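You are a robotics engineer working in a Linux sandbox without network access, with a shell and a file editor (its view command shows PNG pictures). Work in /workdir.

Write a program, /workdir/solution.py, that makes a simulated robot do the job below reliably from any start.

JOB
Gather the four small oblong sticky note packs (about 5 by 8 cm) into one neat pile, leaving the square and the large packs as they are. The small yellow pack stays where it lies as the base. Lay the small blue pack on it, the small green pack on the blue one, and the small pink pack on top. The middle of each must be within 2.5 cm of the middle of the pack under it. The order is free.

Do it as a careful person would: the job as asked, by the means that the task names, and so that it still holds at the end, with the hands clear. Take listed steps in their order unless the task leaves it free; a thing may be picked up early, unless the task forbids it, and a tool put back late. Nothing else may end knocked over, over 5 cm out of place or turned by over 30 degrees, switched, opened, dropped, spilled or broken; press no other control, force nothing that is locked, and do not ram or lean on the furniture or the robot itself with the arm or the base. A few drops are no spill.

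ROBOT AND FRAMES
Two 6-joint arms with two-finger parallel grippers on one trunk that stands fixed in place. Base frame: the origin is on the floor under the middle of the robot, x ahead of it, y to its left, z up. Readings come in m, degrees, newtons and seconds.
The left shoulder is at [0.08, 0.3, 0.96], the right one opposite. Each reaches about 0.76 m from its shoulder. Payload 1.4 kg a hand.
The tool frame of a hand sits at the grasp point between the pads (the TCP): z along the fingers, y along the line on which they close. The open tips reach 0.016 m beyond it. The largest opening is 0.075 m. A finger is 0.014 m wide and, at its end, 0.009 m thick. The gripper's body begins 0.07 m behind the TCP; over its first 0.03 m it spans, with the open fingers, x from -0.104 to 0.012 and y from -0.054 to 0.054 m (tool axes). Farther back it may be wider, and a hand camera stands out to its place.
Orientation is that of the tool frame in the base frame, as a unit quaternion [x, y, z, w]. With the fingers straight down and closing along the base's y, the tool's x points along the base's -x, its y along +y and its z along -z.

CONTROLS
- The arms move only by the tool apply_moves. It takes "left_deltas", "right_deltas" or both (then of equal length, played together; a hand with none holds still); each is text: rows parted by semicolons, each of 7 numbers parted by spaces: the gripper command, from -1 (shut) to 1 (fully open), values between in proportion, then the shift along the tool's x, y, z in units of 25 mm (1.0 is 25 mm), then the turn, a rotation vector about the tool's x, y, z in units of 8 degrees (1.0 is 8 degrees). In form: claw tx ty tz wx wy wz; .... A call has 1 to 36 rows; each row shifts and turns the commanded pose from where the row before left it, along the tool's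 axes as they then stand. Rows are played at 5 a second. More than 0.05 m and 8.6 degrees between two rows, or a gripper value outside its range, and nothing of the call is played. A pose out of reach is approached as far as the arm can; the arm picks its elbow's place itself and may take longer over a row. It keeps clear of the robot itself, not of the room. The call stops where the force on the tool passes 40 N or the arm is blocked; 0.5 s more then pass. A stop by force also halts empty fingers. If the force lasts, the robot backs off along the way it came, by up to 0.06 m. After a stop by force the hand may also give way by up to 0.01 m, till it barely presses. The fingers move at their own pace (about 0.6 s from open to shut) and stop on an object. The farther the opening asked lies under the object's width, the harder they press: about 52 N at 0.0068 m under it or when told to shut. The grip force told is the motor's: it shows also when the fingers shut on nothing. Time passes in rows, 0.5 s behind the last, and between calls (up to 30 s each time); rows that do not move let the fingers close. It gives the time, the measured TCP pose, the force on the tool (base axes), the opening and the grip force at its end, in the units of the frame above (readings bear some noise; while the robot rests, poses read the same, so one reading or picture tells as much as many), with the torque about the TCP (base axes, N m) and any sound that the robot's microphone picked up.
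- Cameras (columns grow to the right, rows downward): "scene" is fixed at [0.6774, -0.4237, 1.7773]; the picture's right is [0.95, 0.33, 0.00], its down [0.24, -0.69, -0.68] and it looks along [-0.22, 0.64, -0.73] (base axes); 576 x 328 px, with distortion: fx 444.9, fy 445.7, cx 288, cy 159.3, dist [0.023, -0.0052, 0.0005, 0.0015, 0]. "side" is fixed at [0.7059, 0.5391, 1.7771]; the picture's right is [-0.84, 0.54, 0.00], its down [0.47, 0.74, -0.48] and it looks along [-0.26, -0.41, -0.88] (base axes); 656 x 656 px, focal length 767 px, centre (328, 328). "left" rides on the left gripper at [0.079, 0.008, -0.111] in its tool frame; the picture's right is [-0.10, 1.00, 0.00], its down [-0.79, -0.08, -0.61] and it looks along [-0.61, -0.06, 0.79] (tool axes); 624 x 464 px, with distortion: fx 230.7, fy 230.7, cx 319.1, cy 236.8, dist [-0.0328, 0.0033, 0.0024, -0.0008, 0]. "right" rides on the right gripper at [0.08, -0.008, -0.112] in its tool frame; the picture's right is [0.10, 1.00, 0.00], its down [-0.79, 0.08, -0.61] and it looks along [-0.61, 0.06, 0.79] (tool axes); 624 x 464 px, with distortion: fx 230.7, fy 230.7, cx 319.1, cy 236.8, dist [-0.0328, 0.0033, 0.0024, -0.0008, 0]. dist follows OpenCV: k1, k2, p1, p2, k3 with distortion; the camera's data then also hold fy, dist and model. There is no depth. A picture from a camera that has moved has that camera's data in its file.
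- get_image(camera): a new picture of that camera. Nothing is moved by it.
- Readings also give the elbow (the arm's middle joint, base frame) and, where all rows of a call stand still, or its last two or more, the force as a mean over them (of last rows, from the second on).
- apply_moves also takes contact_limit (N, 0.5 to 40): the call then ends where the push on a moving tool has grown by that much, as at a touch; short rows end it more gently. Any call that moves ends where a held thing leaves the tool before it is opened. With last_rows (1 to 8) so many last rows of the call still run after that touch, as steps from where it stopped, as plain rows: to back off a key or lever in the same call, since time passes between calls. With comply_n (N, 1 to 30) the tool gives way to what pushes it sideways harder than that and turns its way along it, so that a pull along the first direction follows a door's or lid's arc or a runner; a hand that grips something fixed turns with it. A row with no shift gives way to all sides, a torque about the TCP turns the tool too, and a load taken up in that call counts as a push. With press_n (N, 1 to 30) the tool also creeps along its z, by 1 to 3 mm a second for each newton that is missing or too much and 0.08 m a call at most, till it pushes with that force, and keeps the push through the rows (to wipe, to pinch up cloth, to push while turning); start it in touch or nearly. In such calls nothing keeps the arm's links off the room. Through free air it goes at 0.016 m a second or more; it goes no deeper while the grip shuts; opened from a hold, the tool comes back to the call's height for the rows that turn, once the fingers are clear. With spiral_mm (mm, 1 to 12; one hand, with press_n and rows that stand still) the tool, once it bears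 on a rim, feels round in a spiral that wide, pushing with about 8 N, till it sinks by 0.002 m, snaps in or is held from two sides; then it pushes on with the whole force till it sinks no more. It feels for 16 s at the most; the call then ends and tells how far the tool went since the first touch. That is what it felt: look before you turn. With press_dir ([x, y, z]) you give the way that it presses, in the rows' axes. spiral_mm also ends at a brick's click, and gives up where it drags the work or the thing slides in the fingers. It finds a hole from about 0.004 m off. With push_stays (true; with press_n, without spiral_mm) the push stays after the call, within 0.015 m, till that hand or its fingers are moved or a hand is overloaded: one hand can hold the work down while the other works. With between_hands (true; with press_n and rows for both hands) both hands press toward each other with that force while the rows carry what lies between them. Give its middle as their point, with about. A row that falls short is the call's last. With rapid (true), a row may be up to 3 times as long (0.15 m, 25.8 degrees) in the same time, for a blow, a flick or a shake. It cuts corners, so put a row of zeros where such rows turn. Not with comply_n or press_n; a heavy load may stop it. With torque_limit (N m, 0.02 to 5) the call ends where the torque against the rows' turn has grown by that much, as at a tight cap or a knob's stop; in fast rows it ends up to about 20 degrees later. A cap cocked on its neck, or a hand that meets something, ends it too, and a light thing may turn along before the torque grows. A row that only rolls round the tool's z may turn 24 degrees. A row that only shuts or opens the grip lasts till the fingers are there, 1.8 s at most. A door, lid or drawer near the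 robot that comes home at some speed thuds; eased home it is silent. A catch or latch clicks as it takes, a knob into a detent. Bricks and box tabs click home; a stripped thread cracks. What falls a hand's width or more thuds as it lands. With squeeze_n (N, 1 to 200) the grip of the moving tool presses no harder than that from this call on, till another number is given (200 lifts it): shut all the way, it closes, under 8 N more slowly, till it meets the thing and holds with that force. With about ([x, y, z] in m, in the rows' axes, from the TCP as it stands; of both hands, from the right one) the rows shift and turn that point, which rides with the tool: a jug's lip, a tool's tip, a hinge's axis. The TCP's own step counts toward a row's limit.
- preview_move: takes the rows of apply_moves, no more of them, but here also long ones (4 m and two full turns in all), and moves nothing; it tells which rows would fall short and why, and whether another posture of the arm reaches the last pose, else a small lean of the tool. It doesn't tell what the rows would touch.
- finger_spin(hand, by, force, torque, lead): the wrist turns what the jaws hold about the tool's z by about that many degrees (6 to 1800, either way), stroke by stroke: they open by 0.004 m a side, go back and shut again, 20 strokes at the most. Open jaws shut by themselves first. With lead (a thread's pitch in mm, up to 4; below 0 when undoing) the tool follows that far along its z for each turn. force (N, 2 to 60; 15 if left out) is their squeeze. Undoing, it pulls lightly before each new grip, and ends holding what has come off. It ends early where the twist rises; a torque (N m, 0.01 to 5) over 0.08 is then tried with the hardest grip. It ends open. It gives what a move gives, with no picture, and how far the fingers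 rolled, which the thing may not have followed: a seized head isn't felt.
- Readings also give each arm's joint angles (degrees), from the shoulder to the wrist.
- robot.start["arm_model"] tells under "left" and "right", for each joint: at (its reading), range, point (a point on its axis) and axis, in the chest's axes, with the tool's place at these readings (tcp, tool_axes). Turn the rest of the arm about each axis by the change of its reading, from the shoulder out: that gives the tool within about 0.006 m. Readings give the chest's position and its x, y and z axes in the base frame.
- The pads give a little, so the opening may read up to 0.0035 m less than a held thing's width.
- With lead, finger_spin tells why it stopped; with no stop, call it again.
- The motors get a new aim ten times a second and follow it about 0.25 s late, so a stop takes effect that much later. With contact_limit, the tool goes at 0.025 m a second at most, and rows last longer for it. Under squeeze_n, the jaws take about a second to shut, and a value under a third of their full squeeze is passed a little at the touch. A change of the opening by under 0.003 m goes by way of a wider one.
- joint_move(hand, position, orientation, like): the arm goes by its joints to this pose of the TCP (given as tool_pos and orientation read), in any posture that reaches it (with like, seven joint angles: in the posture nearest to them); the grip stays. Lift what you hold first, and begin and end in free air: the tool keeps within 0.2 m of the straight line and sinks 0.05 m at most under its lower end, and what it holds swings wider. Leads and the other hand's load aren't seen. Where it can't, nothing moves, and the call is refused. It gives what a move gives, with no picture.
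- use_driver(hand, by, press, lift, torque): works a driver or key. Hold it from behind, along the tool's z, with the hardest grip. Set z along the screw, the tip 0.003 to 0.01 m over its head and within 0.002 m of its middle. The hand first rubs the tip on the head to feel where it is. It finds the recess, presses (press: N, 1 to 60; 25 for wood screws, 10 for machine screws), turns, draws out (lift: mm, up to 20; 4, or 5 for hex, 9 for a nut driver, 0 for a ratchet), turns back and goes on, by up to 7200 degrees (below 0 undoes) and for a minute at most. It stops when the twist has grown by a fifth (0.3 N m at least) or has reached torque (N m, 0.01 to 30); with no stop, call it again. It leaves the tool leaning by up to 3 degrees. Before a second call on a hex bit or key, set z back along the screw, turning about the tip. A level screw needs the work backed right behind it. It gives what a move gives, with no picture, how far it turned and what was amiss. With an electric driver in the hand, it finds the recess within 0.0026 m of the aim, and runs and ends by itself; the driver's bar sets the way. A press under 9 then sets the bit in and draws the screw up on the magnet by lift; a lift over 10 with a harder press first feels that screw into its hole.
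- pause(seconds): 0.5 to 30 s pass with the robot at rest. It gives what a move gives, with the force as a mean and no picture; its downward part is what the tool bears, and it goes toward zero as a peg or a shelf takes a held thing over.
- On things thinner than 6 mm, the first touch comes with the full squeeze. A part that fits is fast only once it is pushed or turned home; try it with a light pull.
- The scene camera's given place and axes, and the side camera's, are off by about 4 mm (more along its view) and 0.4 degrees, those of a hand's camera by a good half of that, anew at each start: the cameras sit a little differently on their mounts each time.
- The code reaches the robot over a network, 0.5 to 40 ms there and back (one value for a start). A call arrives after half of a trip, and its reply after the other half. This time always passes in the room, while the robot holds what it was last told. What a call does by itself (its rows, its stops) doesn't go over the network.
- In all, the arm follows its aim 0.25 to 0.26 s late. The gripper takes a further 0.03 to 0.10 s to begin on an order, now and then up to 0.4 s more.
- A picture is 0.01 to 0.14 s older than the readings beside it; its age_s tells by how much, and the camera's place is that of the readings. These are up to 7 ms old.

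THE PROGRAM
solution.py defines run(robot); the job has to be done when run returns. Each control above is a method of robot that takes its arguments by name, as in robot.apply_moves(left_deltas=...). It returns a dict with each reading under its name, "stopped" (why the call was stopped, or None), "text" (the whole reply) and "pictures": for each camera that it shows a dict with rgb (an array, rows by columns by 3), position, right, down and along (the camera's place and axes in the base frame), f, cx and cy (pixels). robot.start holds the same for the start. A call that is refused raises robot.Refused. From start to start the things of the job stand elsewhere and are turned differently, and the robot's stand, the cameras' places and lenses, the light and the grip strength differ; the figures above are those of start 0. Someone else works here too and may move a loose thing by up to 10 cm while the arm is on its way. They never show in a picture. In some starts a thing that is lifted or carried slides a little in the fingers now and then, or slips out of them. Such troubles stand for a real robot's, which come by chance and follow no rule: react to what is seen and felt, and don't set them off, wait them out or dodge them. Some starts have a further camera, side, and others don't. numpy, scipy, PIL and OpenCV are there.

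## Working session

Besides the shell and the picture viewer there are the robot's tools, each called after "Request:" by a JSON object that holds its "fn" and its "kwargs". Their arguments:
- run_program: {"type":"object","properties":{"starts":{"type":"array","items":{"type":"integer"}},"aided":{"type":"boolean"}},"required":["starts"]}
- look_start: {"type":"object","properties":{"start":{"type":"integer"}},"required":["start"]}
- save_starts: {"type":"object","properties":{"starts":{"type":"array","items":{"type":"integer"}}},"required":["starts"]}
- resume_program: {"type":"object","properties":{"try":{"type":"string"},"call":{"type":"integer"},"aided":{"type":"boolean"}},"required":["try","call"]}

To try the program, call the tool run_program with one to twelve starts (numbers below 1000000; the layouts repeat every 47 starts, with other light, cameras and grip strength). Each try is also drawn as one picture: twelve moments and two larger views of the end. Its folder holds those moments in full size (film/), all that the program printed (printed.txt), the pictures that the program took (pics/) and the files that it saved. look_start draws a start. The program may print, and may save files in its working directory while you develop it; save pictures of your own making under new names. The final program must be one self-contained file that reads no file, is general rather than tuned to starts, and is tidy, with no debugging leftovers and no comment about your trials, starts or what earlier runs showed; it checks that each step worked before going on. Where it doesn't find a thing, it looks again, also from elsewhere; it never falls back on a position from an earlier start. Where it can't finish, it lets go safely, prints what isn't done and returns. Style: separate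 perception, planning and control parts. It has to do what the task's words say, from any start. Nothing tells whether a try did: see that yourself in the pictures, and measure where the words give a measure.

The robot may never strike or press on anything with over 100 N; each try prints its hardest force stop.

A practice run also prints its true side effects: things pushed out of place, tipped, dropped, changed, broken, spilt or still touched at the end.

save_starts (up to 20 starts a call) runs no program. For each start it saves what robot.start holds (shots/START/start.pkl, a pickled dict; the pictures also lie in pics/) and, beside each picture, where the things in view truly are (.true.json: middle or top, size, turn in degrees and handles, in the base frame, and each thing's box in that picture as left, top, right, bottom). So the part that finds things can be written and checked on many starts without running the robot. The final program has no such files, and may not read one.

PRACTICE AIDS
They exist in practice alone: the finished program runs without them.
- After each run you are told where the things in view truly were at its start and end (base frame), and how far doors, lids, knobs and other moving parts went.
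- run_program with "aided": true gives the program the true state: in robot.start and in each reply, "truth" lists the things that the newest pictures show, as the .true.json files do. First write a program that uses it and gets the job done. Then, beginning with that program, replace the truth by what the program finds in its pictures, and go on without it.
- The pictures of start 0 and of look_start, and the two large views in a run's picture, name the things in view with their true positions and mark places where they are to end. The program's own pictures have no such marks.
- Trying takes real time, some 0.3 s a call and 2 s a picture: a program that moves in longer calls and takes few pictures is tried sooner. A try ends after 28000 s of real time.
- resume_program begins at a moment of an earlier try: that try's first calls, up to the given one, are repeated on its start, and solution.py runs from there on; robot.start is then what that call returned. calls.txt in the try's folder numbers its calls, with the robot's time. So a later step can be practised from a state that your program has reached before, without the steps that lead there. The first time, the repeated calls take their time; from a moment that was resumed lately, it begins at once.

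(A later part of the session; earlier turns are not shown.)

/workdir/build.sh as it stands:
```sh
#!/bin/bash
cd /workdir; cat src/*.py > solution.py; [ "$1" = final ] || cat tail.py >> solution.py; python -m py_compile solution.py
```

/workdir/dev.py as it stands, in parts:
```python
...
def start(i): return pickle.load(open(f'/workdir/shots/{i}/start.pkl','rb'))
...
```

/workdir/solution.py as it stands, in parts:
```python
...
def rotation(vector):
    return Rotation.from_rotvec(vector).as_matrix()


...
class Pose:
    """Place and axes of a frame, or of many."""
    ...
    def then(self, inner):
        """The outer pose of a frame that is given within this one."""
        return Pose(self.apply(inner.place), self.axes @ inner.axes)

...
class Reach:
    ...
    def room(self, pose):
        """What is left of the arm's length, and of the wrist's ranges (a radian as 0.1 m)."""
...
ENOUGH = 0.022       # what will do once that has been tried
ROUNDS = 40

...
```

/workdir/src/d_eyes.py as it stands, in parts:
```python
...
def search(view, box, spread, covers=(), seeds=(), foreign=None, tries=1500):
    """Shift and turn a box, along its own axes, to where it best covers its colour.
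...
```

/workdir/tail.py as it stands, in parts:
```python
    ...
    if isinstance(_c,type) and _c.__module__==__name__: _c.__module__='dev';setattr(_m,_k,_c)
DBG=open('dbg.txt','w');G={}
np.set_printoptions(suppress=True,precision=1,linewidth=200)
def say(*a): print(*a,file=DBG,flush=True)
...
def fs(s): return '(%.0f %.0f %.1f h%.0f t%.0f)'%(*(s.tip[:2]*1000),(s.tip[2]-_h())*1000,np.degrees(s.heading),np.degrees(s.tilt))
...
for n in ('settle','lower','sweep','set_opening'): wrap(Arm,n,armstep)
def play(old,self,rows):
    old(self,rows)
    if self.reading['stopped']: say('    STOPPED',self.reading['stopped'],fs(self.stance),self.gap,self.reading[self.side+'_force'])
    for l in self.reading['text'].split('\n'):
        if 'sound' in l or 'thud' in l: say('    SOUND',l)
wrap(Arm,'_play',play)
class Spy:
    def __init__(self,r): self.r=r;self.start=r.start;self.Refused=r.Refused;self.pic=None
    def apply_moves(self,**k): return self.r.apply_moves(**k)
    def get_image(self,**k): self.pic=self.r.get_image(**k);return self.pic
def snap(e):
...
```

View /workdir/m.png

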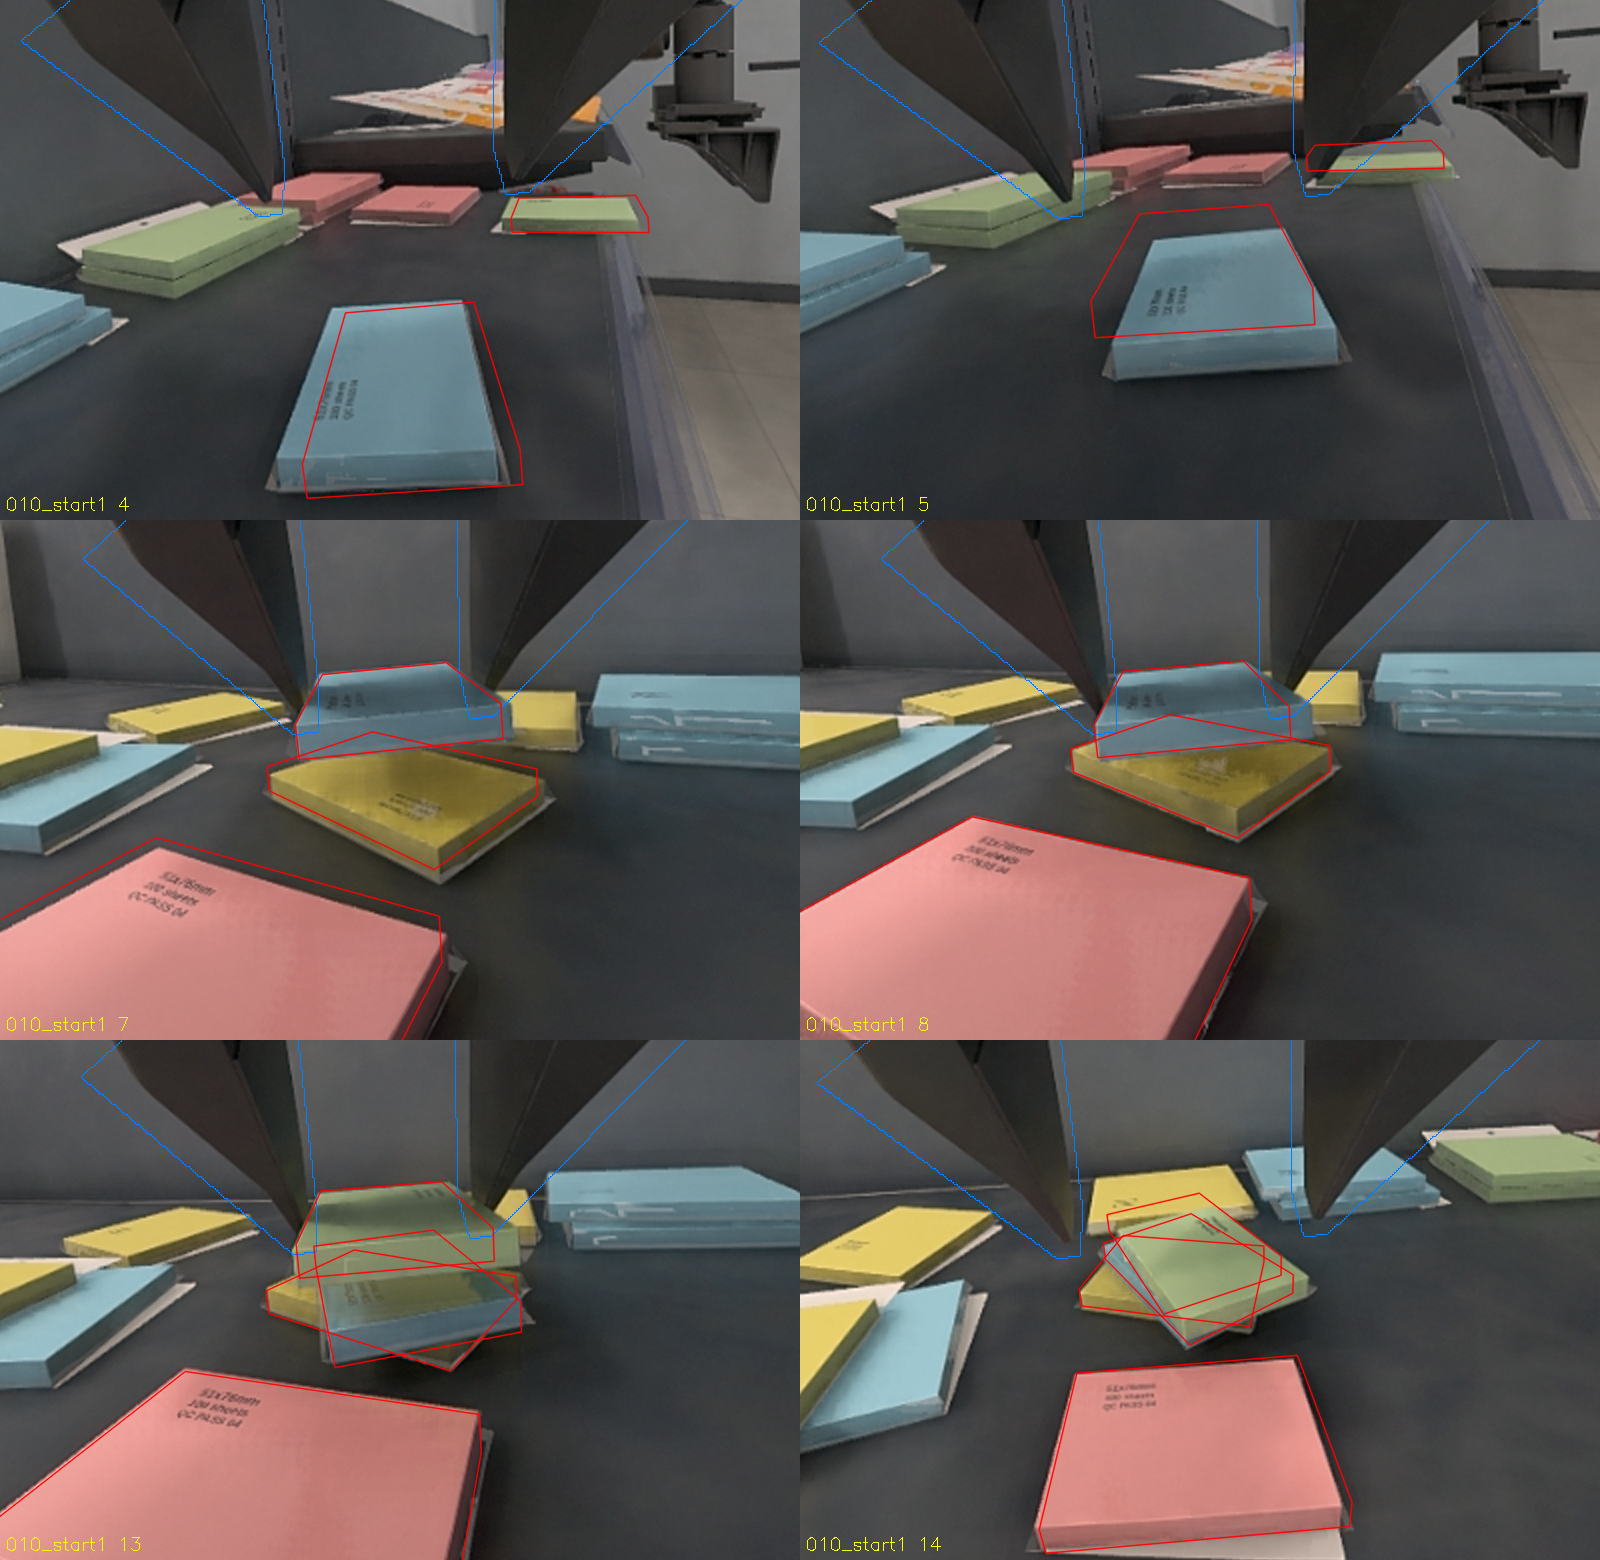

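```bash
cd /workdir && head -50 runs/010_start1/calls.txt | cut -c1-260; ls runs/010_start1 | head -80 | tr '\n' ' '; python - <<'E'
import pickle
s,a,pic=pickle.load(open('/workdir/runs/010_start1/look08.pkl','rb'))
print(pic.keys()); print(pic['text'][:1500])
E
```

```text
1 5.6 s apply_moves
2 7.3 s apply_moves
3 7.3 s get_image
4 8.5 s apply_moves
5 8.5 s get_image
6 10.5 s apply_moves
7 10.6 s get_image
8 25.4 s apply_moves
9 25.4 s get_image
10 26.6 s apply_moves
11 27.6 s apply_moves
12 28.3 s apply_moves
13 29.1 s apply_moves
14 29.1 s get_image
15 30.1 s apply_moves
16 31.5 s apply_moves
17 32.8 s apply_moves
18 34.1 s apply_moves
19 35.5 s apply_moves
20 37.0 s apply_moves
21 37.0 s get_image
22 40.6 s apply_moves
23 40.6 s get_image
24 42.4 s apply_moves
25 43.3 s apply_moves
26 44.4 s apply_moves
27 45.1 s apply_moves
28 45.1 s get_image
29 46.3 s apply_moves
30 47.0 s apply_moves
31 47.7 s apply_moves
32 48.4 s apply_moves
33 49.8 s apply_moves
34 51.2 s apply_moves
35 52.9 s apply_moves
36 56.9 s apply_moves
37 56.9 s get_image
38 58.5 s apply_moves
39 59.6 s apply_moves
40 60.3 s apply_moves
41 60.3 s get_image
42 61.6 s apply_moves
43 62.3 s apply_moves
44 62.3 s get_image
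45 63.8 s apply_moves
46 64.7 s apply_moves
47 66.1 s apply_moves
48 67.8 s apply_moves
49 67.8 s get_image
50 73.1 s apply_moves
calls.txt chart1.pkl dbg.txt film film.png look01.pkl look02.pkl look03.pkl look04.pkl look05.pkl look06.pkl look07.pkl look08.pkl look09.pkl look10.pkl look11.pkl look12.pkl look13.pkl look14.pkl look15.pkl look16.pkl look17.pkl look18.pkl look19.pkl look20.pkl pics printed.txt shelf.pkl solution.py dict_keys(['stopped', 'text', 'taken', 'truth', 'pictures'])
taken
```

```bash
cd /workdir && python - <<'E'
s=open('tail.py').read()
s=s.replace("""def play(old,self,rows):
    old(self,rows)
""","""def play(old,self,rows):
    c=G.setdefault('cmd',self.read_pose)
    for r in rows: c=c.then(Pose(r[:3]*0.025,rotation(np.radians(8*r[3:]))))
    old(self,rows)
    G['cmd']=c=self.read_pose if self.reading['stopped'] else c
    if VERBOSE:
        p=self.read_pose
        say('        .',len(rows),fs(self.stance),'cmd-read',(c.place-p.place)*1000,np.degrees(Rotation.from_matrix(c.axes@p.axes.T).as_rotvec()),'room',np.array(self.reach.room(c))*1000,np.array(self.reach.room(p))*1000,'F',np.array(self.reading[self.side+'_force']),np.array(self.reading[self.side+'_joint angles']),self.reading['text'].split('\\n')[0][:150])
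""").replace("DBG=open","VERBOSE=True\nDBG=open")
open('tail.py','w').write(s)
E
./build.sh; sed -i 's/^ROUNDS = 40/ROUNDS = 2/' solution.py
```

```text
(no output)
```

Request:
{"fn": "run_program", "kwargs": {"starts": [1], "aided": true}}

```text
start 1: the program ran to its end; ended at 76 s after 52 calls; force stops 0; side effects: none; picture: runs/012_start1/film.png
truly, at the start (base frame, m): small sticky note pack middle [0.652, 0.181, 0.925], turned -96.0 degrees; small sticky note pack middle [0.687, 0.336, 0.925], turned 72.0 degrees; small sticky note pack middle [0.579, -0.01, 0.925], turned -179.0 degrees; small sticky note pack middle [0.594, 0.335, 0.925], turned -90.0 degrees; bottle cap middle [0.595, 0.315, 0.826], turned -87.0 degrees; bottle cap middle [0.595, 0.251, 0.826], turned -91.0 degrees; bottle cap middle [0.595, 0.188, 0.826], turned -89.0 degrees; face mask pouch middle [0.636, -0.238, 1.003], turned -94.0 degrees; rice wine bottle middle [0.595, 0.315, 0.731], turned -87.0 degrees; face mask pouch middle [0.643, -0.346, 1.001], turned -98.0 degrees; rice wine bottle middle [0.595, 0.251, 0.731], turned -91.0 degrees; bottle cap middle [0.595, 0.124, 0.826], turned -94.0 degrees; bottle cap middle [0.647, 0.208, 0.826], turned -90.0 degrees; rice wine bottle middle [0.595, 0.188, 0.731], turned -89.0 degrees; bottle cap middle [0.647, 0.143, 0.826], turned -86.0 degrees; extra large sticky note pack middle [0.635, 0.486, 0.925], turned -73.0 degrees
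truly, at the end (base frame, m): small sticky note pack middle [0.68, 0.332, 0.935], turned 29.0 degrees; small sticky note pack middle [0.688, 0.336, 0.925], turned 72.0 degrees; small sticky note pack middle [0.579, -0.01, 0.925], turned -179.0 degrees; small sticky note pack middle [0.594, 0.335, 0.925], turned -90.0 degrees; bottle cap middle [0.595, 0.188, 0.826], turned -89.0 degrees; bottle cap middle [0.595, 0.251, 0.826], turned -91.0 degrees; bottle cap middle [0.595, 0.124, 0.826], turned -94.0 degrees; face mask pouch middle [0.636, -0.238, 1.003], turned -94.0 degrees; face mask pouch middle [0.643, -0.346, 1.001], turned -98.0 degrees; bottle cap middle [0.647, 0.208, 0.826], turned -90.0 degrees; bottle cap middle [0.647, 0.143, 0.826], turned -86.0 degrees; bottle cap middle [0.595, 0.061, 0.826], turned -85.0 degrees; bottle cap middle [0.647, 0.079, 0.826], turned -90.0 degrees; face mask pouch middle [0.687, -0.221, 0.998], turned -92.0 degrees; bottle cap middle [0.595, -0.066, 0.826], turned -86.0 degrees; bottle cap middle [0.595, -0.003, 0.826], turned -90.0 degrees
Not finished (too many tries). Not on the pile: green, pink.
```

```bash
cd /workdir && d=$(ls -dt runs/*|head -1); grep -v '^       true' $d/dbg.txt | cut -c1-230 | head -80
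```

```text
start b[652 181 0 y84 l0] y[687 336 0 y72 l0] g[579 -10 0 y1 l0] p[594 335 0 y-90 l0]
== survey
        . 11 (392 303 48.1 h-0 t-0) cmd-read [-0.  -0.2  3.8] [-0.2 -0.3 -0. ] room [62.6  4.3] [63.9  5.2] F [ 4.2 -0.1  1.1] [-0.4 24.9  0.  73.2 82.  90.2 -0.4] time_s: 6.3
        . 6 (503 195 127.8 h-13 t29) cmd-read [ 2.7 -0.4 -1. ] [ 0.   0.  -0.4] room [23.8 24.8] [25.1 25.1] F [-10.9   2.9  -7.5] [13.3 27.7  0.  52.3 70.7 90.   0.5] time_s: 8.1
        . 3 (540 271 124.3 h-13 t30) cmd-read [ 1.   0.8 -3.4] [-0.   0.7 -0.4] room [ 7.2 15.2] [ 8.4 16.7] F [-10.5   0.4  -6.1] [ 2.5 36.6  0.  38.7 75.5 84.8 -9.6] time_s: 9.3
        . 6 (497 113 121.7 h-14 t29) cmd-read [ 1.8 -1.3 -2.6] [0.4 0.4 0.3] room [ 9.3 16.2] [11.4 18.1] F [-5.   2.3 -2.2] [23.9 35.   0.  41.9 74.5 94.3  8.8] time_s: 11.2
    chart 0.9319 mount [-3.6  0.6  2.1] ('0.9198', 'y[681 339 -0 y72 l0] b[652 181 -0 y84 l0] g[575 -10 -0 y2 l0] p[594 336 -0 y-90 l0]') 13.2s
   plan_grasp -> None 0.1s
== push b[652 181 -0 y84 l0]
   plan_push -> ((699 203 0.0 h-9 t49) (644 219 0.0 h-9 t49) b[621 182 0 y-62 l0]) 2.3s
        . 12 (698 203 45.2 h-8 t49) cmd-read [ 1.1 -0.3 -4.8] [ 0.2  0.3 -0.2] room [ 5.6 81.8] [ 6.  81.9] F [-14.9   1.7  -4.3] [ 9.1 54.6  0.  36.4 38.  91.8 -0.7] time_s: 30.0
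    look 1 at (699 206 43.3 h-9 t50) off [-2.2  3.1 -5.2] [-1.4  1.3 -0.5] y[681 339 -0 y72 l0] b[651 181 -0 y85 l0] g[575 -10 -0 y2 l0]? p[594 336 -0 y-90 l0]?   2.0s
        . 3 (699 204 6.5 h-9 t48) cmd-read [ 0.8 -1.2  4.6] [-0.2 -0.5  0.1] room [12.3 90.9] [12.7 91. ] F [11.2 -1.6  2.3] [ 9.4 55.   0.  43.  32.8 92.3 -0.5] time_s: 31.3
        . 1 (699 203 11.5 h-8 t48) cmd-read [ 0.6 -1.   9.1] [-0.3 -1.   0.2] room [12.4 91. ] [12.1 90.2] F [17.1 -2.4  2.4] [ 9.5 54.8  0.  42.5 33.2 92.3 -0.1] time_s: 32.2
        . 1 (698 204 14.4 h-8 t49) cmd-read [ 1.3 -1.8 10.7] [-0.2 -1.2 -0. ] room [13.  91.7] [13.8 91.8] F [16.1 -1.2  1.8] [ 9.5 54.   0.  43.5 32.7 92.6  0.1] time_s: 33.2
        . 1 (698 204 14.3 h-8 t49) cmd-read [ 2.2 -2.8 12.3] [-0.2 -1.4 -0.3] room [12.  90.9] [13.2 91.1] F [-0.8  0.3 -0.6] [ 9.5 54.   0.  43.5 32.7 92.6  0.1] time_s: 33.9
     settle (699 203 16.0 h-8 t49) at (698 204 14.3 h-8 t49) gap 0.1 sl 13 t34
    look 2 at (697 208 12.9 h-8 t48) off [-2.1  6.4 -6.6] [-1.4  2.1 -0.6] y[681 339 -0 y73 l0] b[651 180 -0 y86 l0] g[575 -10 -0 y2 l0]? p[594 336 -0 y-90 l0]?   1.6s
        . 1 (700 203 19.1 h-8 t50) cmd-read [ 0.6 -2.5  9.3] [-0.2 -0.9  0.1] room [14.4 94.4] [15.3 94.9] F [ 9.9 -0.8  0.9] [10.  52.9  0.  45.1 30.6 93.4  0.5] time_s: 34.9
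        . 1 (697 203 16.9 h-7 t49) cmd-read [ 1.5 -2.2  8.4] [ 0.  -0.9  0.3] room [14.7 94. ] [16.3 94.8] F [-2.1  1.2 -1.5] [10.  52.7  0.  45.6 30.9 93.4  0.9] time_s: 35.6
     settle (698 204 16.0 h-7 t49) at (697 203 16.9 h-7 t49) gap 0.1 sl 16 t36
        . 4 (699 203 3.2 h-7 t49) cmd-read [ 1.1 -1.7  5.3] [-0.1 -0.5  0.2] room [ 19.7 100.6] [ 20.6 101. ] F [ 9.  -2.   1.6] [10.2 52.6  0.  49.1 27.3 94.   0.9] time_s: 36.9
        . 1 (698 203 -0.2 h-7 t49) cmd-read [ 1.3 -1.5  5.4] [-0.1 -0.7  0.2] room [ 20.8 101.9] [ 21.5 102. ] F [ 8.  -1.2  1.4] [10.2 52.6  0.  49.7 26.7 94.   0.9] time_s: 37.7
     lower (698 204 0.0 h-7 t49) at (698 203 -0.2 h-7 t49) gap 0.1 sl 22 t38
        . 4 (683 207 0.7 h-7 t50) cmd-read [-1.  -0.2  4.3] [-0.  -0.   0.1] room [ 38.6 110.6] [ 39.1 111.7] F [13.1 -2.7  1. ] [10.1 46.6  0.  60.8 21.  94.   0.9] time_s: 39.0
        . 4 (664 211 -0.1 h-7 t50) cmd-read [-1.   0.4  4.9] [ 0. -0. -0.] room [ 56.3 117.4] [ 57.  118.6] F [11.4 -1.4  1.2] [10.  41.5  0.  69.7 17.3 94.   0.9] time_s: 40.3
        . 4 (645 215 -0.6 h-7 t50) cmd-read [-0.6  1.3  5.1] [-0.1 -0.3 -0.1] room [ 73.9 122.9] [ 73.9 123.4] F [ 8.5 -2.6  0.7] [ 9.9 36.9  0.  77.5 14.3 94.   0.9] time_s: 41.7
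     sweep (698 204 0.0 h-7 t49) (643 219 0.0 h-7 t49) at (645 215 -0.6 h-7 t50) gap 0.1 sl 74 t42
        . 5 (646 213 38.8 h-7 t49) cmd-read [ 0.4 -0.6 12.8] [-0.1 -1.1  0.2] room [ 53.9 106.5] [ 55.7 107.6] F [-0.3  0.1 -2.3] [10.1 36.2  0.  69.3 23.4 94.3  1.1] time_s: 43.2
        . 1 (646 215 45.3 h-7 t50) cmd-read [ 0.2 -0.8 11.5] [-0.3 -0.8 -0.2] room [ 53.4 105.8] [ 55.6 107.2] F [ 5.4 -1.   0.4] [10.  35.6  0.  69.2 23.6 94.2  1.1] time_s: 43.9
    look 3 blue at (645 212 45.5 h-7 t50) off [-3.1  2.9 -6.5] [-1.3  1.7 -1. ] y[682 339 -0 y72 l0] g[575 -10 -0 y2 l0]? p[594 336 -0 y-89 l0] b[617 169 0 y-62 l0]   2.1s
   plan_grasp -> ((617 169 1.5 h-60 t48) 0.0750) 0.1s
== pick b[617 169 0 y-62 l0] (617 169 1.5 h-60 t48) 0.0750
        . 10 (616 167 58.6 h-60 t49) cmd-read [ 1.4  1.8 -3.1] [ 0.1  0.5 -0. ] room [ 9.9 50.8] [11.8 52.9] F [-14.2  -0.3  -5.1] [  5.9  47.2   0.   42.1  54.7  54.6 -42.6] time_s: 47.4
    look 4 at (616 166 62.9 h-60 t50) off [-3.   2.9 -2.4] [-2.1  1.  -0.7] y[682 339 -0 y72 l0]? g[576 -10 -0 y1 l0] p[594 336 -0 y-89 l0]? b[617 169 0 y-62 l0]   1.8s
        . 5 (617 169 16.8 h-60 t48) cmd-read [ 0.7  1.7 -2.5] [ 0.4 -0.1 -0. ] room [18.9 60.6] [18.6 60.2] F [-1.8  0.   0.6] [  5.6  49.2   0.   47.7  50.6  54.6 -43.9] time_s: 49.3
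     settle (617 169 17.5 h-60 t48) at (617 169 16.8 h-60 t48) gap 74.4 sl 21 t49
    look 5 at (616 169 17.0 h-60 t48) off [-3.6  3.2 -2.2] [-2.5  0.9 -0.8] y[682 339 -0 y72 l0]? g[576 -10 -0 y1 l0] p[594 336 -0 y-89 l0]? b[617 169 0 y-62 l0]   1.7s
        . 4 (617 170 -0.3 h-60 t48) cmd-read [ 0.8  0.6 -0.7] [ 0.5 -0.3  0.1] room [25.6 68.3] [25.3 67.8] F [10.1  0.1  3.4] [  5.8  48.7   0.   52.3  46.2  55.2 -44.1] time_s: 50.9
     lower (617 169 1.5 h-60 t48) at (617 170 -0.3 h-60 t48) gap 74.3 sl 26 t51
        . 1 (619 170 -0.6 h-60 t48) cmd-read [-1.4 -0.  -0.4] [0.2 0.3 0.2] room [25.6 68.3] [25.3 68.7] F [3.8 0.2 1.1] [  5.8  48.6   0.   52.8  45.4  55.5 -44.3] time_s: 52.3
     set_opening 0.0000 at (619 170 -0.6 h-60 t48) gap 52.6 sl 24 t52
== place .
        . 5 (618 172 44.2 h-60 t48) cmd-read [ 2.1  0.4 -2.7] [ 0.1  0.2 -0. ] room [ 5.8 45.5] [ 7.4 46.9] F [-10.6  -0.2  -3.8] [  5.7  51.    0.   38.1  57.9  55.5 -44.5] time_s: 53.9
        . 17 (681 336 40.8 h31 t48) cmd-read [1.4 3.6 0.7] [ 0.1 -0.2  0.9] room [-1.5 59. ] [-0.  61.6] F [-12.2   2.   -4.8] [  2.9  58.8   0.   27.6  50.  116.7  22.7] time_s: 57.9
    look 6 at (682 335 35.2 h30 t48) off [-2.5  2.8 -7.7] [-2.5  1.2 -1.2] y[683 340 -0 y73 l0] g[576 -10 -0 y1 l0]? p[594 336 -0 y-89 l0]  held b[691 342 33 y30 l2] 1.7s
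        . 2 (674 336 11.1 h29 t45) cmd-read [ 0.8  1.7 14.1] [-0.1 -1.7 -0.2] room [ 7.5 70.1] [ 6.8 68.5] F [ 3.4 -0.7 -0.4] [  2.3  55.8   0.   37.3  45.6 114.3  21.8] time_s: 59.2
        . 2 (673 334 26.6 h28 t46) cmd-read [ 1.6  1.2 12.1] [-0.1 -1.2 -0.2] room [ 9.8 72.7] [11.  73.2] F [ 0.6 -0.2  0. ] [  2.2  52.2   0.   41.2  43.1 113.5  21. ] time_s: 60.2
        . 1 (674 334 34.6 h28 t47) cmd-read [1.4 0.8 2.3] [-0.  -0.  -0.2] room [ 7.9 70.7] [ 9.7 72.3] F [-7.5  0.9 -2.9] [  2.3  52.2   0.   39.9  43.7 113.5  21. ] time_s: 60.9
     settle (674 334 24.6 h28 t46) at (674 334 34.6 h28 t47) gap 52.6 sl 9 t61
    look 7 at (670 327 37.8 h26 t49) off [-7.1 -4.1 -4.8] [-0.4  0.1 -2.7] y[684 341 -0 y71 l0] g[576 -10 -0 y1 l0]? p[592 335 -0 y-90 l0]  held b[681 334 37 y26 l3] 1.6s
        . 2 (672 335 29.1 h18 t46) cmd-read [ 1.6  1.3 -2.5] [-0.   0.3 -0. ] room [ 7.6 71.4] [ 9.3 72.8] F [-14.2  -0.2  -4.2] [ -0.6  52.7   0.   39.7  43.3 104.1  13.7] time_s: 62.3
        . 1 (672 336 24.4 h18 t45) cmd-read [ 1.6  1.2 -2.6] [-0.2  0.1  0.2] room [ 8.  71.9] [ 8.9 72.4] F [-10.1  -0.8  -2.9] [ -0.7  53.2   0.   39.6  43.4 104.1  13.6] time_s: 63.0
     settle (672 336 24.3 h18 t45) at (672 336 24.4 h18 t45) gap 52.6 sl 9 t63
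    look 8 at (676 340 24.0 h18 t44) off [-3.3  0.3 -5. ] [-2.4  1.  -2.2] y[682 341 -0 y71 l0] g[576 -10 -0 y1 l0]? p[593 335 -0 y89 l0]  held b[687 344 21 y18 l3] 1.7s
        . 2 (673 337 26.0 h28 t46) cmd-read [ 0.4 -1.1 -4.2] [0.3 0.5 0.4] room [ 8.1 70.4] [ 9.4 71.9] F [ 5.  -0.8  1.8] [  1.7  53.4   0.   39.6  44.  113.4  21.8] time_s: 64.3
        . 1 (671 335 20.8 h28 t45) cmd-read [ 1.1 -1.5 -0.8] [0.2 0.2 0.3] room [ 7.9 69.4] [10.  71.7] F [3.5 0.1 1.3] [  2.1  53.5   0.   40.4  43.9 114.4  21.8] time_s: 65.1
        . 1 (671 335 25.3 h28 t46) cmd-read [ 2.1 -1.6 -1.8] [0.  0.1 0.2] room [ 7.1 68.6] [ 8.8 70.1] F [-8.2  1.7 -3.5] [  2.1  53.5   0.   39.4  44.8 114.4  21.8] time_s: 65.8
     settle (672 335 24.3 h28 t46) at (671 335 25.3 h28 t46) gap 52.6 sl 9 t66
    look 9 at (672 341 24.0 h30 t46) off [-2.4  6.  -6.4] [-1.7  1.   0.3] y[682 340 -0 y72 l0] g[576 -10 -0 y1 l0]? p[593 335 -0 y-89 l0]  held b[682 348 22 y30 l1] 1.7s
        . 1 (671 335 23.5 h30 t45) cmd-read [ 2.3 -3.3 -1.3] [-0.3 -0.  -0.1] room [ 6.7 67.6] [ 8.5 69.2] F [-4.8  0.2 -2.2] [  2.5  53.7   0.   38.9  45.4 113.9  22.3] time_s: 66.9
     settle (671 333 24.1 h30 t45) at (671 335 23.5 h30 t45) gap 52.6 sl 9 t67
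    look 10 at (671 335 23.5 h30 t45) off [-2.6  5.6 -6.4] [-2.2  1.2 -0.1] y[682 340 -0 y73 l0] g[576 -10 -0 y1 l0]? p[593 335 -0 y-89 l0]  held b[682 341 22 y29 l1] 1.7s
        . 3 (676 333 11.0 h30 t46) cmd-read [-1.9 -3.  -0.5] [-0.3  0.3 -0.1] room [12.4 75.3] [11.8 75.7] F [ 8.5 -1.5  2.1] [  2.6  53.8   0.   42.   41.7 114.2  22.5] time_s: 68.4
     lower (671 334 11.8 h30 t45) at (676 333 11.0 h30 t46) gap 52.9 sl 11 t68
        . 1 (675 335 10.8 h30 t46) cmd-read [-1.7 -4.5 -0.3] [-0.3  0.3 -0.3] room [12.4 75.3] [11.9 75.9] F [4.4 0.  0.4] [  2.5  53.8   0.   42.   41.7 114.2  22.5] time_s: 70.2
     set_opening 0.0750 at (675 335 10.8 h30 t46) gap 74.6 sl 12 t70
== inspect b[686 340 10 y29 l0] blue
        . 4 (675 333 47.1 h30 t46) cmd-read [ 0.5 -1.6 -4.4] [-0.   0.6  0.1] room [-1.8 53.7] [-0.6 56.4] F [-8.7  0.5 -2.4] [  2.7  57.6   0.   26.6  52.8 114.2  22.7] time_s: 71.5
        . 5 (627 333 53.8 h4 t34) cmd-read [-0.8  1.4  6.2] [ 0.2 -0.3 -0.3] room [-1.  34.9] [ 0.2 37.3] F [-1.  -1.  -2.4] [-1.9 52.8  0.  28.1 63.7 92.9  0.6] time_s: 73.1
    look 11 blue at (626 328 55.1 h4 t35) off [-3.7  1.5 -5.1] [-2.4  0.6  0.2] y[682 340 -0 y72 l0] g[576 -10 -0 y1 l0]? p[593 336 -0 y-89 l0] b[679 335 10 y31 l0]   2.5s
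== leave
        . 7 (500 194 115.8 h-14 t28) cmd-read [-0.6  1.   9.3] [-0.2 -0.8  0.1] room [22.5 23.2] [25.2 25.2] F [ 6.6 -0.8  2.2] [14.7 28.6  0.  52.4 70.5 92.6 -0.9] time_s: 76.2
```

```bash
cd /workdir && cat > lag.py <<'E'
from dev import *
import re
def jac(model,q):
    P=np.array(model['point'],float);A=np.array(model['axis'],float);tcp=np.array(model['tcp'],float)
    for j in range(7):
        R=rotation(A[j]*np.radians(q[j]-model['at'][j]))
        P[j+1:]=(P[j+1:]-P[j])@R.T+P[j];A[j+1:]=A[j+1:]@R.T;tcp=R@(tcp-P[j])+P[j]
    return np.vstack([np.cross(A,tcp-P).T,A.T])[:,[0,1,3,4,5,6]]
if __name__=='__main__':
  model=start(1)['arm_model']['left'];last=None
  print(np.array(model['point'])*1000,np.array(model['axis']),model['at'],model['tcp'])
  for l in open(f'runs/{sys.argv[1]}/dbg.txt'):
    if l.startswith('        .'):
        g=[np.array(x.split(),float) for x in re.findall(r'\[([^\]]*)\]',l)]
        q=g[5];e=np.degrees(np.linalg.solve(jac(model,q),np.r_[g[0]/1000,np.radians(g[1])]));q=q[[0,1,3,4,5,6]]
        if last is not None: print(re.search(r'\(.*?\)',l).group(0).ljust(28),' '.join('%6.1f:%5.2f'%(d,x) for d,x in zip(q-last,e)))
        last=q
    elif 'lower' in l or 'set_op' in l or 'sweep' in l: print('   ',l.split()[0])
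E
python lag.py 012_start1
```

```text
[[ 60.  300.  -40.9]
 [ 80.  300.1   0. ]
 [ 80.  300.1   0. ]
 [198.5 300.8 235.9]
 [440.8 302.1 165.8]
 [480.6 302.4  91.9]
 [441.2 302.3  56.5]] [[ 0.  0. -1.]
 [-0.  1.  0.]
 [ 0.  0.  0.]
 [-0.  1.  0.]
 [-0.  1.  0.]
 [ 1.  0.  0.]
 [-0. -0.  1.]] [-0.32, 26.68, 0.0, 93.22, 59.91, 90.22, -0.31] [0.3976, 0.3028, -0.0747]
(503 195 127.8 h-13 t29)       13.7:-0.07    2.8: 0.73  -20.9:-0.87  -11.3: 0.14   -0.2:-0.23    0.9:-0.41
(540 271 124.3 h-13 t30)      -10.8:-0.16    8.9: 1.17  -13.6:-1.37    4.8: 0.95   -5.2:-0.30  -10.1:-0.48
(497 113 121.7 h-14 t29)       21.4: 0.17   -1.6: 1.40    3.2:-1.85   -1.0: 1.01    9.5: 0.40   18.4: 0.31
(698 203 45.2 h-8 t49)        -14.8: 0.01   19.6: 0.70   -5.5:-0.41  -36.5: 0.03   -2.5:-0.05   -9.5:-0.23
(699 204 6.5 h-9 t48)           0.3: 0.10    0.4:-0.18    6.6:-0.39   -5.2: 0.06    0.5: 0.07    0.2: 0.22
(699 203 11.5 h-8 t48)          0.1: 0.10   -0.2:-0.86   -0.5: 0.15    0.4:-0.31    0.0: 0.14    0.4: 0.29
(698 204 14.4 h-8 t49)          0.0: 0.17   -0.8:-0.70    1.0:-0.40   -0.5:-0.11    0.3: 0.13    0.2: 0.11
(698 204 14.3 h-8 t49)          0.0: 0.21    0.0:-0.49    0.0:-1.02    0.0: 0.10    0.0:-0.05    0.0:-0.09
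(700 203 19.1 h-8 t50)          0.5: 0.26   -1.1:-0.51    1.6:-0.60   -2.1: 0.21    0.8: 0.26    0.4: 0.26
(697 203 16.9 h-7 t49)          0.0: 0.30   -0.2:-0.16    0.5:-1.06    0.3: 0.35    0.0: 0.56    0.4: 0.26
(699 203 3.2 h-7 t49)           0.2: 0.19   -0.1:-0.03    3.5:-0.84   -3.6: 0.37    0.6: 0.30    0.0: 0.26
(698 203 -0.2 h-7 t49)          0.0: 0.18    0.0:-0.22    0.6:-0.38   -0.6:-0.09    0.0: 0.31    0.0: 0.22
    lower
(683 207 0.7 h-7 t50)          -0.1: 0.06   -6.0:-0.35   11.1:-0.36   -5.7: 0.72    0.0: 0.13    0.0: 0.10
(664 211 -0.1 h-7 t50)         -0.1:-0.03   -5.1:-0.44    8.9:-0.37   -3.7: 0.81    0.0:-0.02    0.0:-0.02
(645 215 -0.6 h-7 t50)         -0.1:-0.17   -4.6:-0.63    7.8: 0.05   -3.0: 0.25    0.0:-0.24    0.0:-0.13
    sweep
(646 213 38.8 h-7 t49)          0.2: 0.13   -0.7:-0.87   -8.2:-0.81    9.1: 0.59    0.3: 0.32    0.2: 0.13
(646 215 45.3 h-7 t50)         -0.1: 0.00   -0.6:-0.67   -0.1:-1.00    0.2: 0.83   -0.1:-0.25    0.0:-0.00
(616 167 58.6 h-60 t49)        -4.1:-0.21   11.6: 1.17  -27.1:-1.63   31.1: 1.11  -39.6:-0.08  -43.7:-0.24
(617 169 16.8 h-60 t48)        -0.3:-0.08    2.0: 0.11    5.6: 0.24   -4.1:-0.21    0.0: 0.30   -1.3:-0.35
(617 170 -0.3 h-60 t48)         0.2: 0.09   -0.5:-0.07    4.6: 0.23   -4.4:-0.31    0.6: 0.54   -0.2:-0.16
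    lower
(619 170 -0.6 h-60 t48)         0.0: 0.09   -0.1:-0.20    0.5: 0.29   -0.8: 0.13    0.3: 0.30   -0.2: 0.18
    set_opening
(618 172 44.2 h-60 t48)        -0.1:-0.05    2.4: 1.17  -14.7:-1.63   12.5: 0.73    0.0: 0.04   -0.2:-0.10
(681 336 40.8 h31 t48)         -2.8:-0.23    7.8: 1.55  -10.5:-3.07   -7.9: 1.54   61.2: 0.54   67.2: 0.46
(674 336 11.1 h29 t45)         -0.6:-0.22   -3.0:-1.93    9.7: 1.24   -4.4:-1.14   -2.4:-0.30   -0.9:-0.32
(673 334 26.6 h28 t46)         -0.1:-0.18   -3.6:-0.54    3.9:-1.16   -2.5: 0.39   -0.8:-0.30   -0.8:-0.26
(674 334 34.6 h28 t47)          0.1:-0.12    0.0: 0.75   -1.3:-1.89    0.6: 1.04    0.0:-0.23    0.0:-0.25
(672 335 29.1 h18 t46)         -2.9:-0.14    0.5: 1.11   -0.2:-1.62   -0.4: 0.79   -9.4:-0.09   -7.3:-0.10
(672 336 24.4 h18 t45)         -0.1:-0.15    0.5: 0.83   -0.1:-1.02    0.1: 0.34    0.0:-0.11   -0.1: 0.18
(673 337 26.0 h28 t46)          2.4: 0.25    0.2: 1.01    0.0:-1.13    0.6: 0.75    9.3: 0.65    8.2: 0.31
(671 335 20.8 h28 t45)          0.4: 0.25    0.1: 1.05    0.8:-1.85   -0.1: 1.14    1.0: 0.51    0.0: 0.31
(671 335 25.3 h28 t46)          0.0: 0.19    0.0: 1.25   -1.0:-1.98    0.9: 0.97    0.0: 0.26    0.0: 0.32
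(671 335 23.5 h30 t45)          0.4: 0.25    0.2: 1.13   -0.5:-1.88    0.6: 0.88   -0.5:-0.12    0.5: 0.34
(676 333 11.0 h30 t46)          0.1: 0.23    0.1:-0.30    3.1: 0.42   -3.7: 0.30    0.3:-0.14    0.2: 0.34
    lower
(675 335 10.8 h30 t46)         -0.1: 0.36    0.0:-0.26    0.0: 0.31    0.0: 0.35    0.0:-0.19    0.0: 0.28
    set_opening
(675 333 47.1 h30 t46)          0.2: 0.18    3.8: 1.64  -15.4:-2.48   11.1: 1.53    0.0: 0.17    0.2: 0.24
(627 333 53.8 h4 t34)          -4.6:-0.14   -4.8: 0.29    1.5:-1.93   10.9: 1.31  -21.3:-0.10  -22.1:-0.47
(500 194 115.8 h-14 t28)       16.6:-0.10  -24.2:-0.23   24.3:-1.67    6.8: 1.07   -0.3: 0.01   -1.5:-0.00
```

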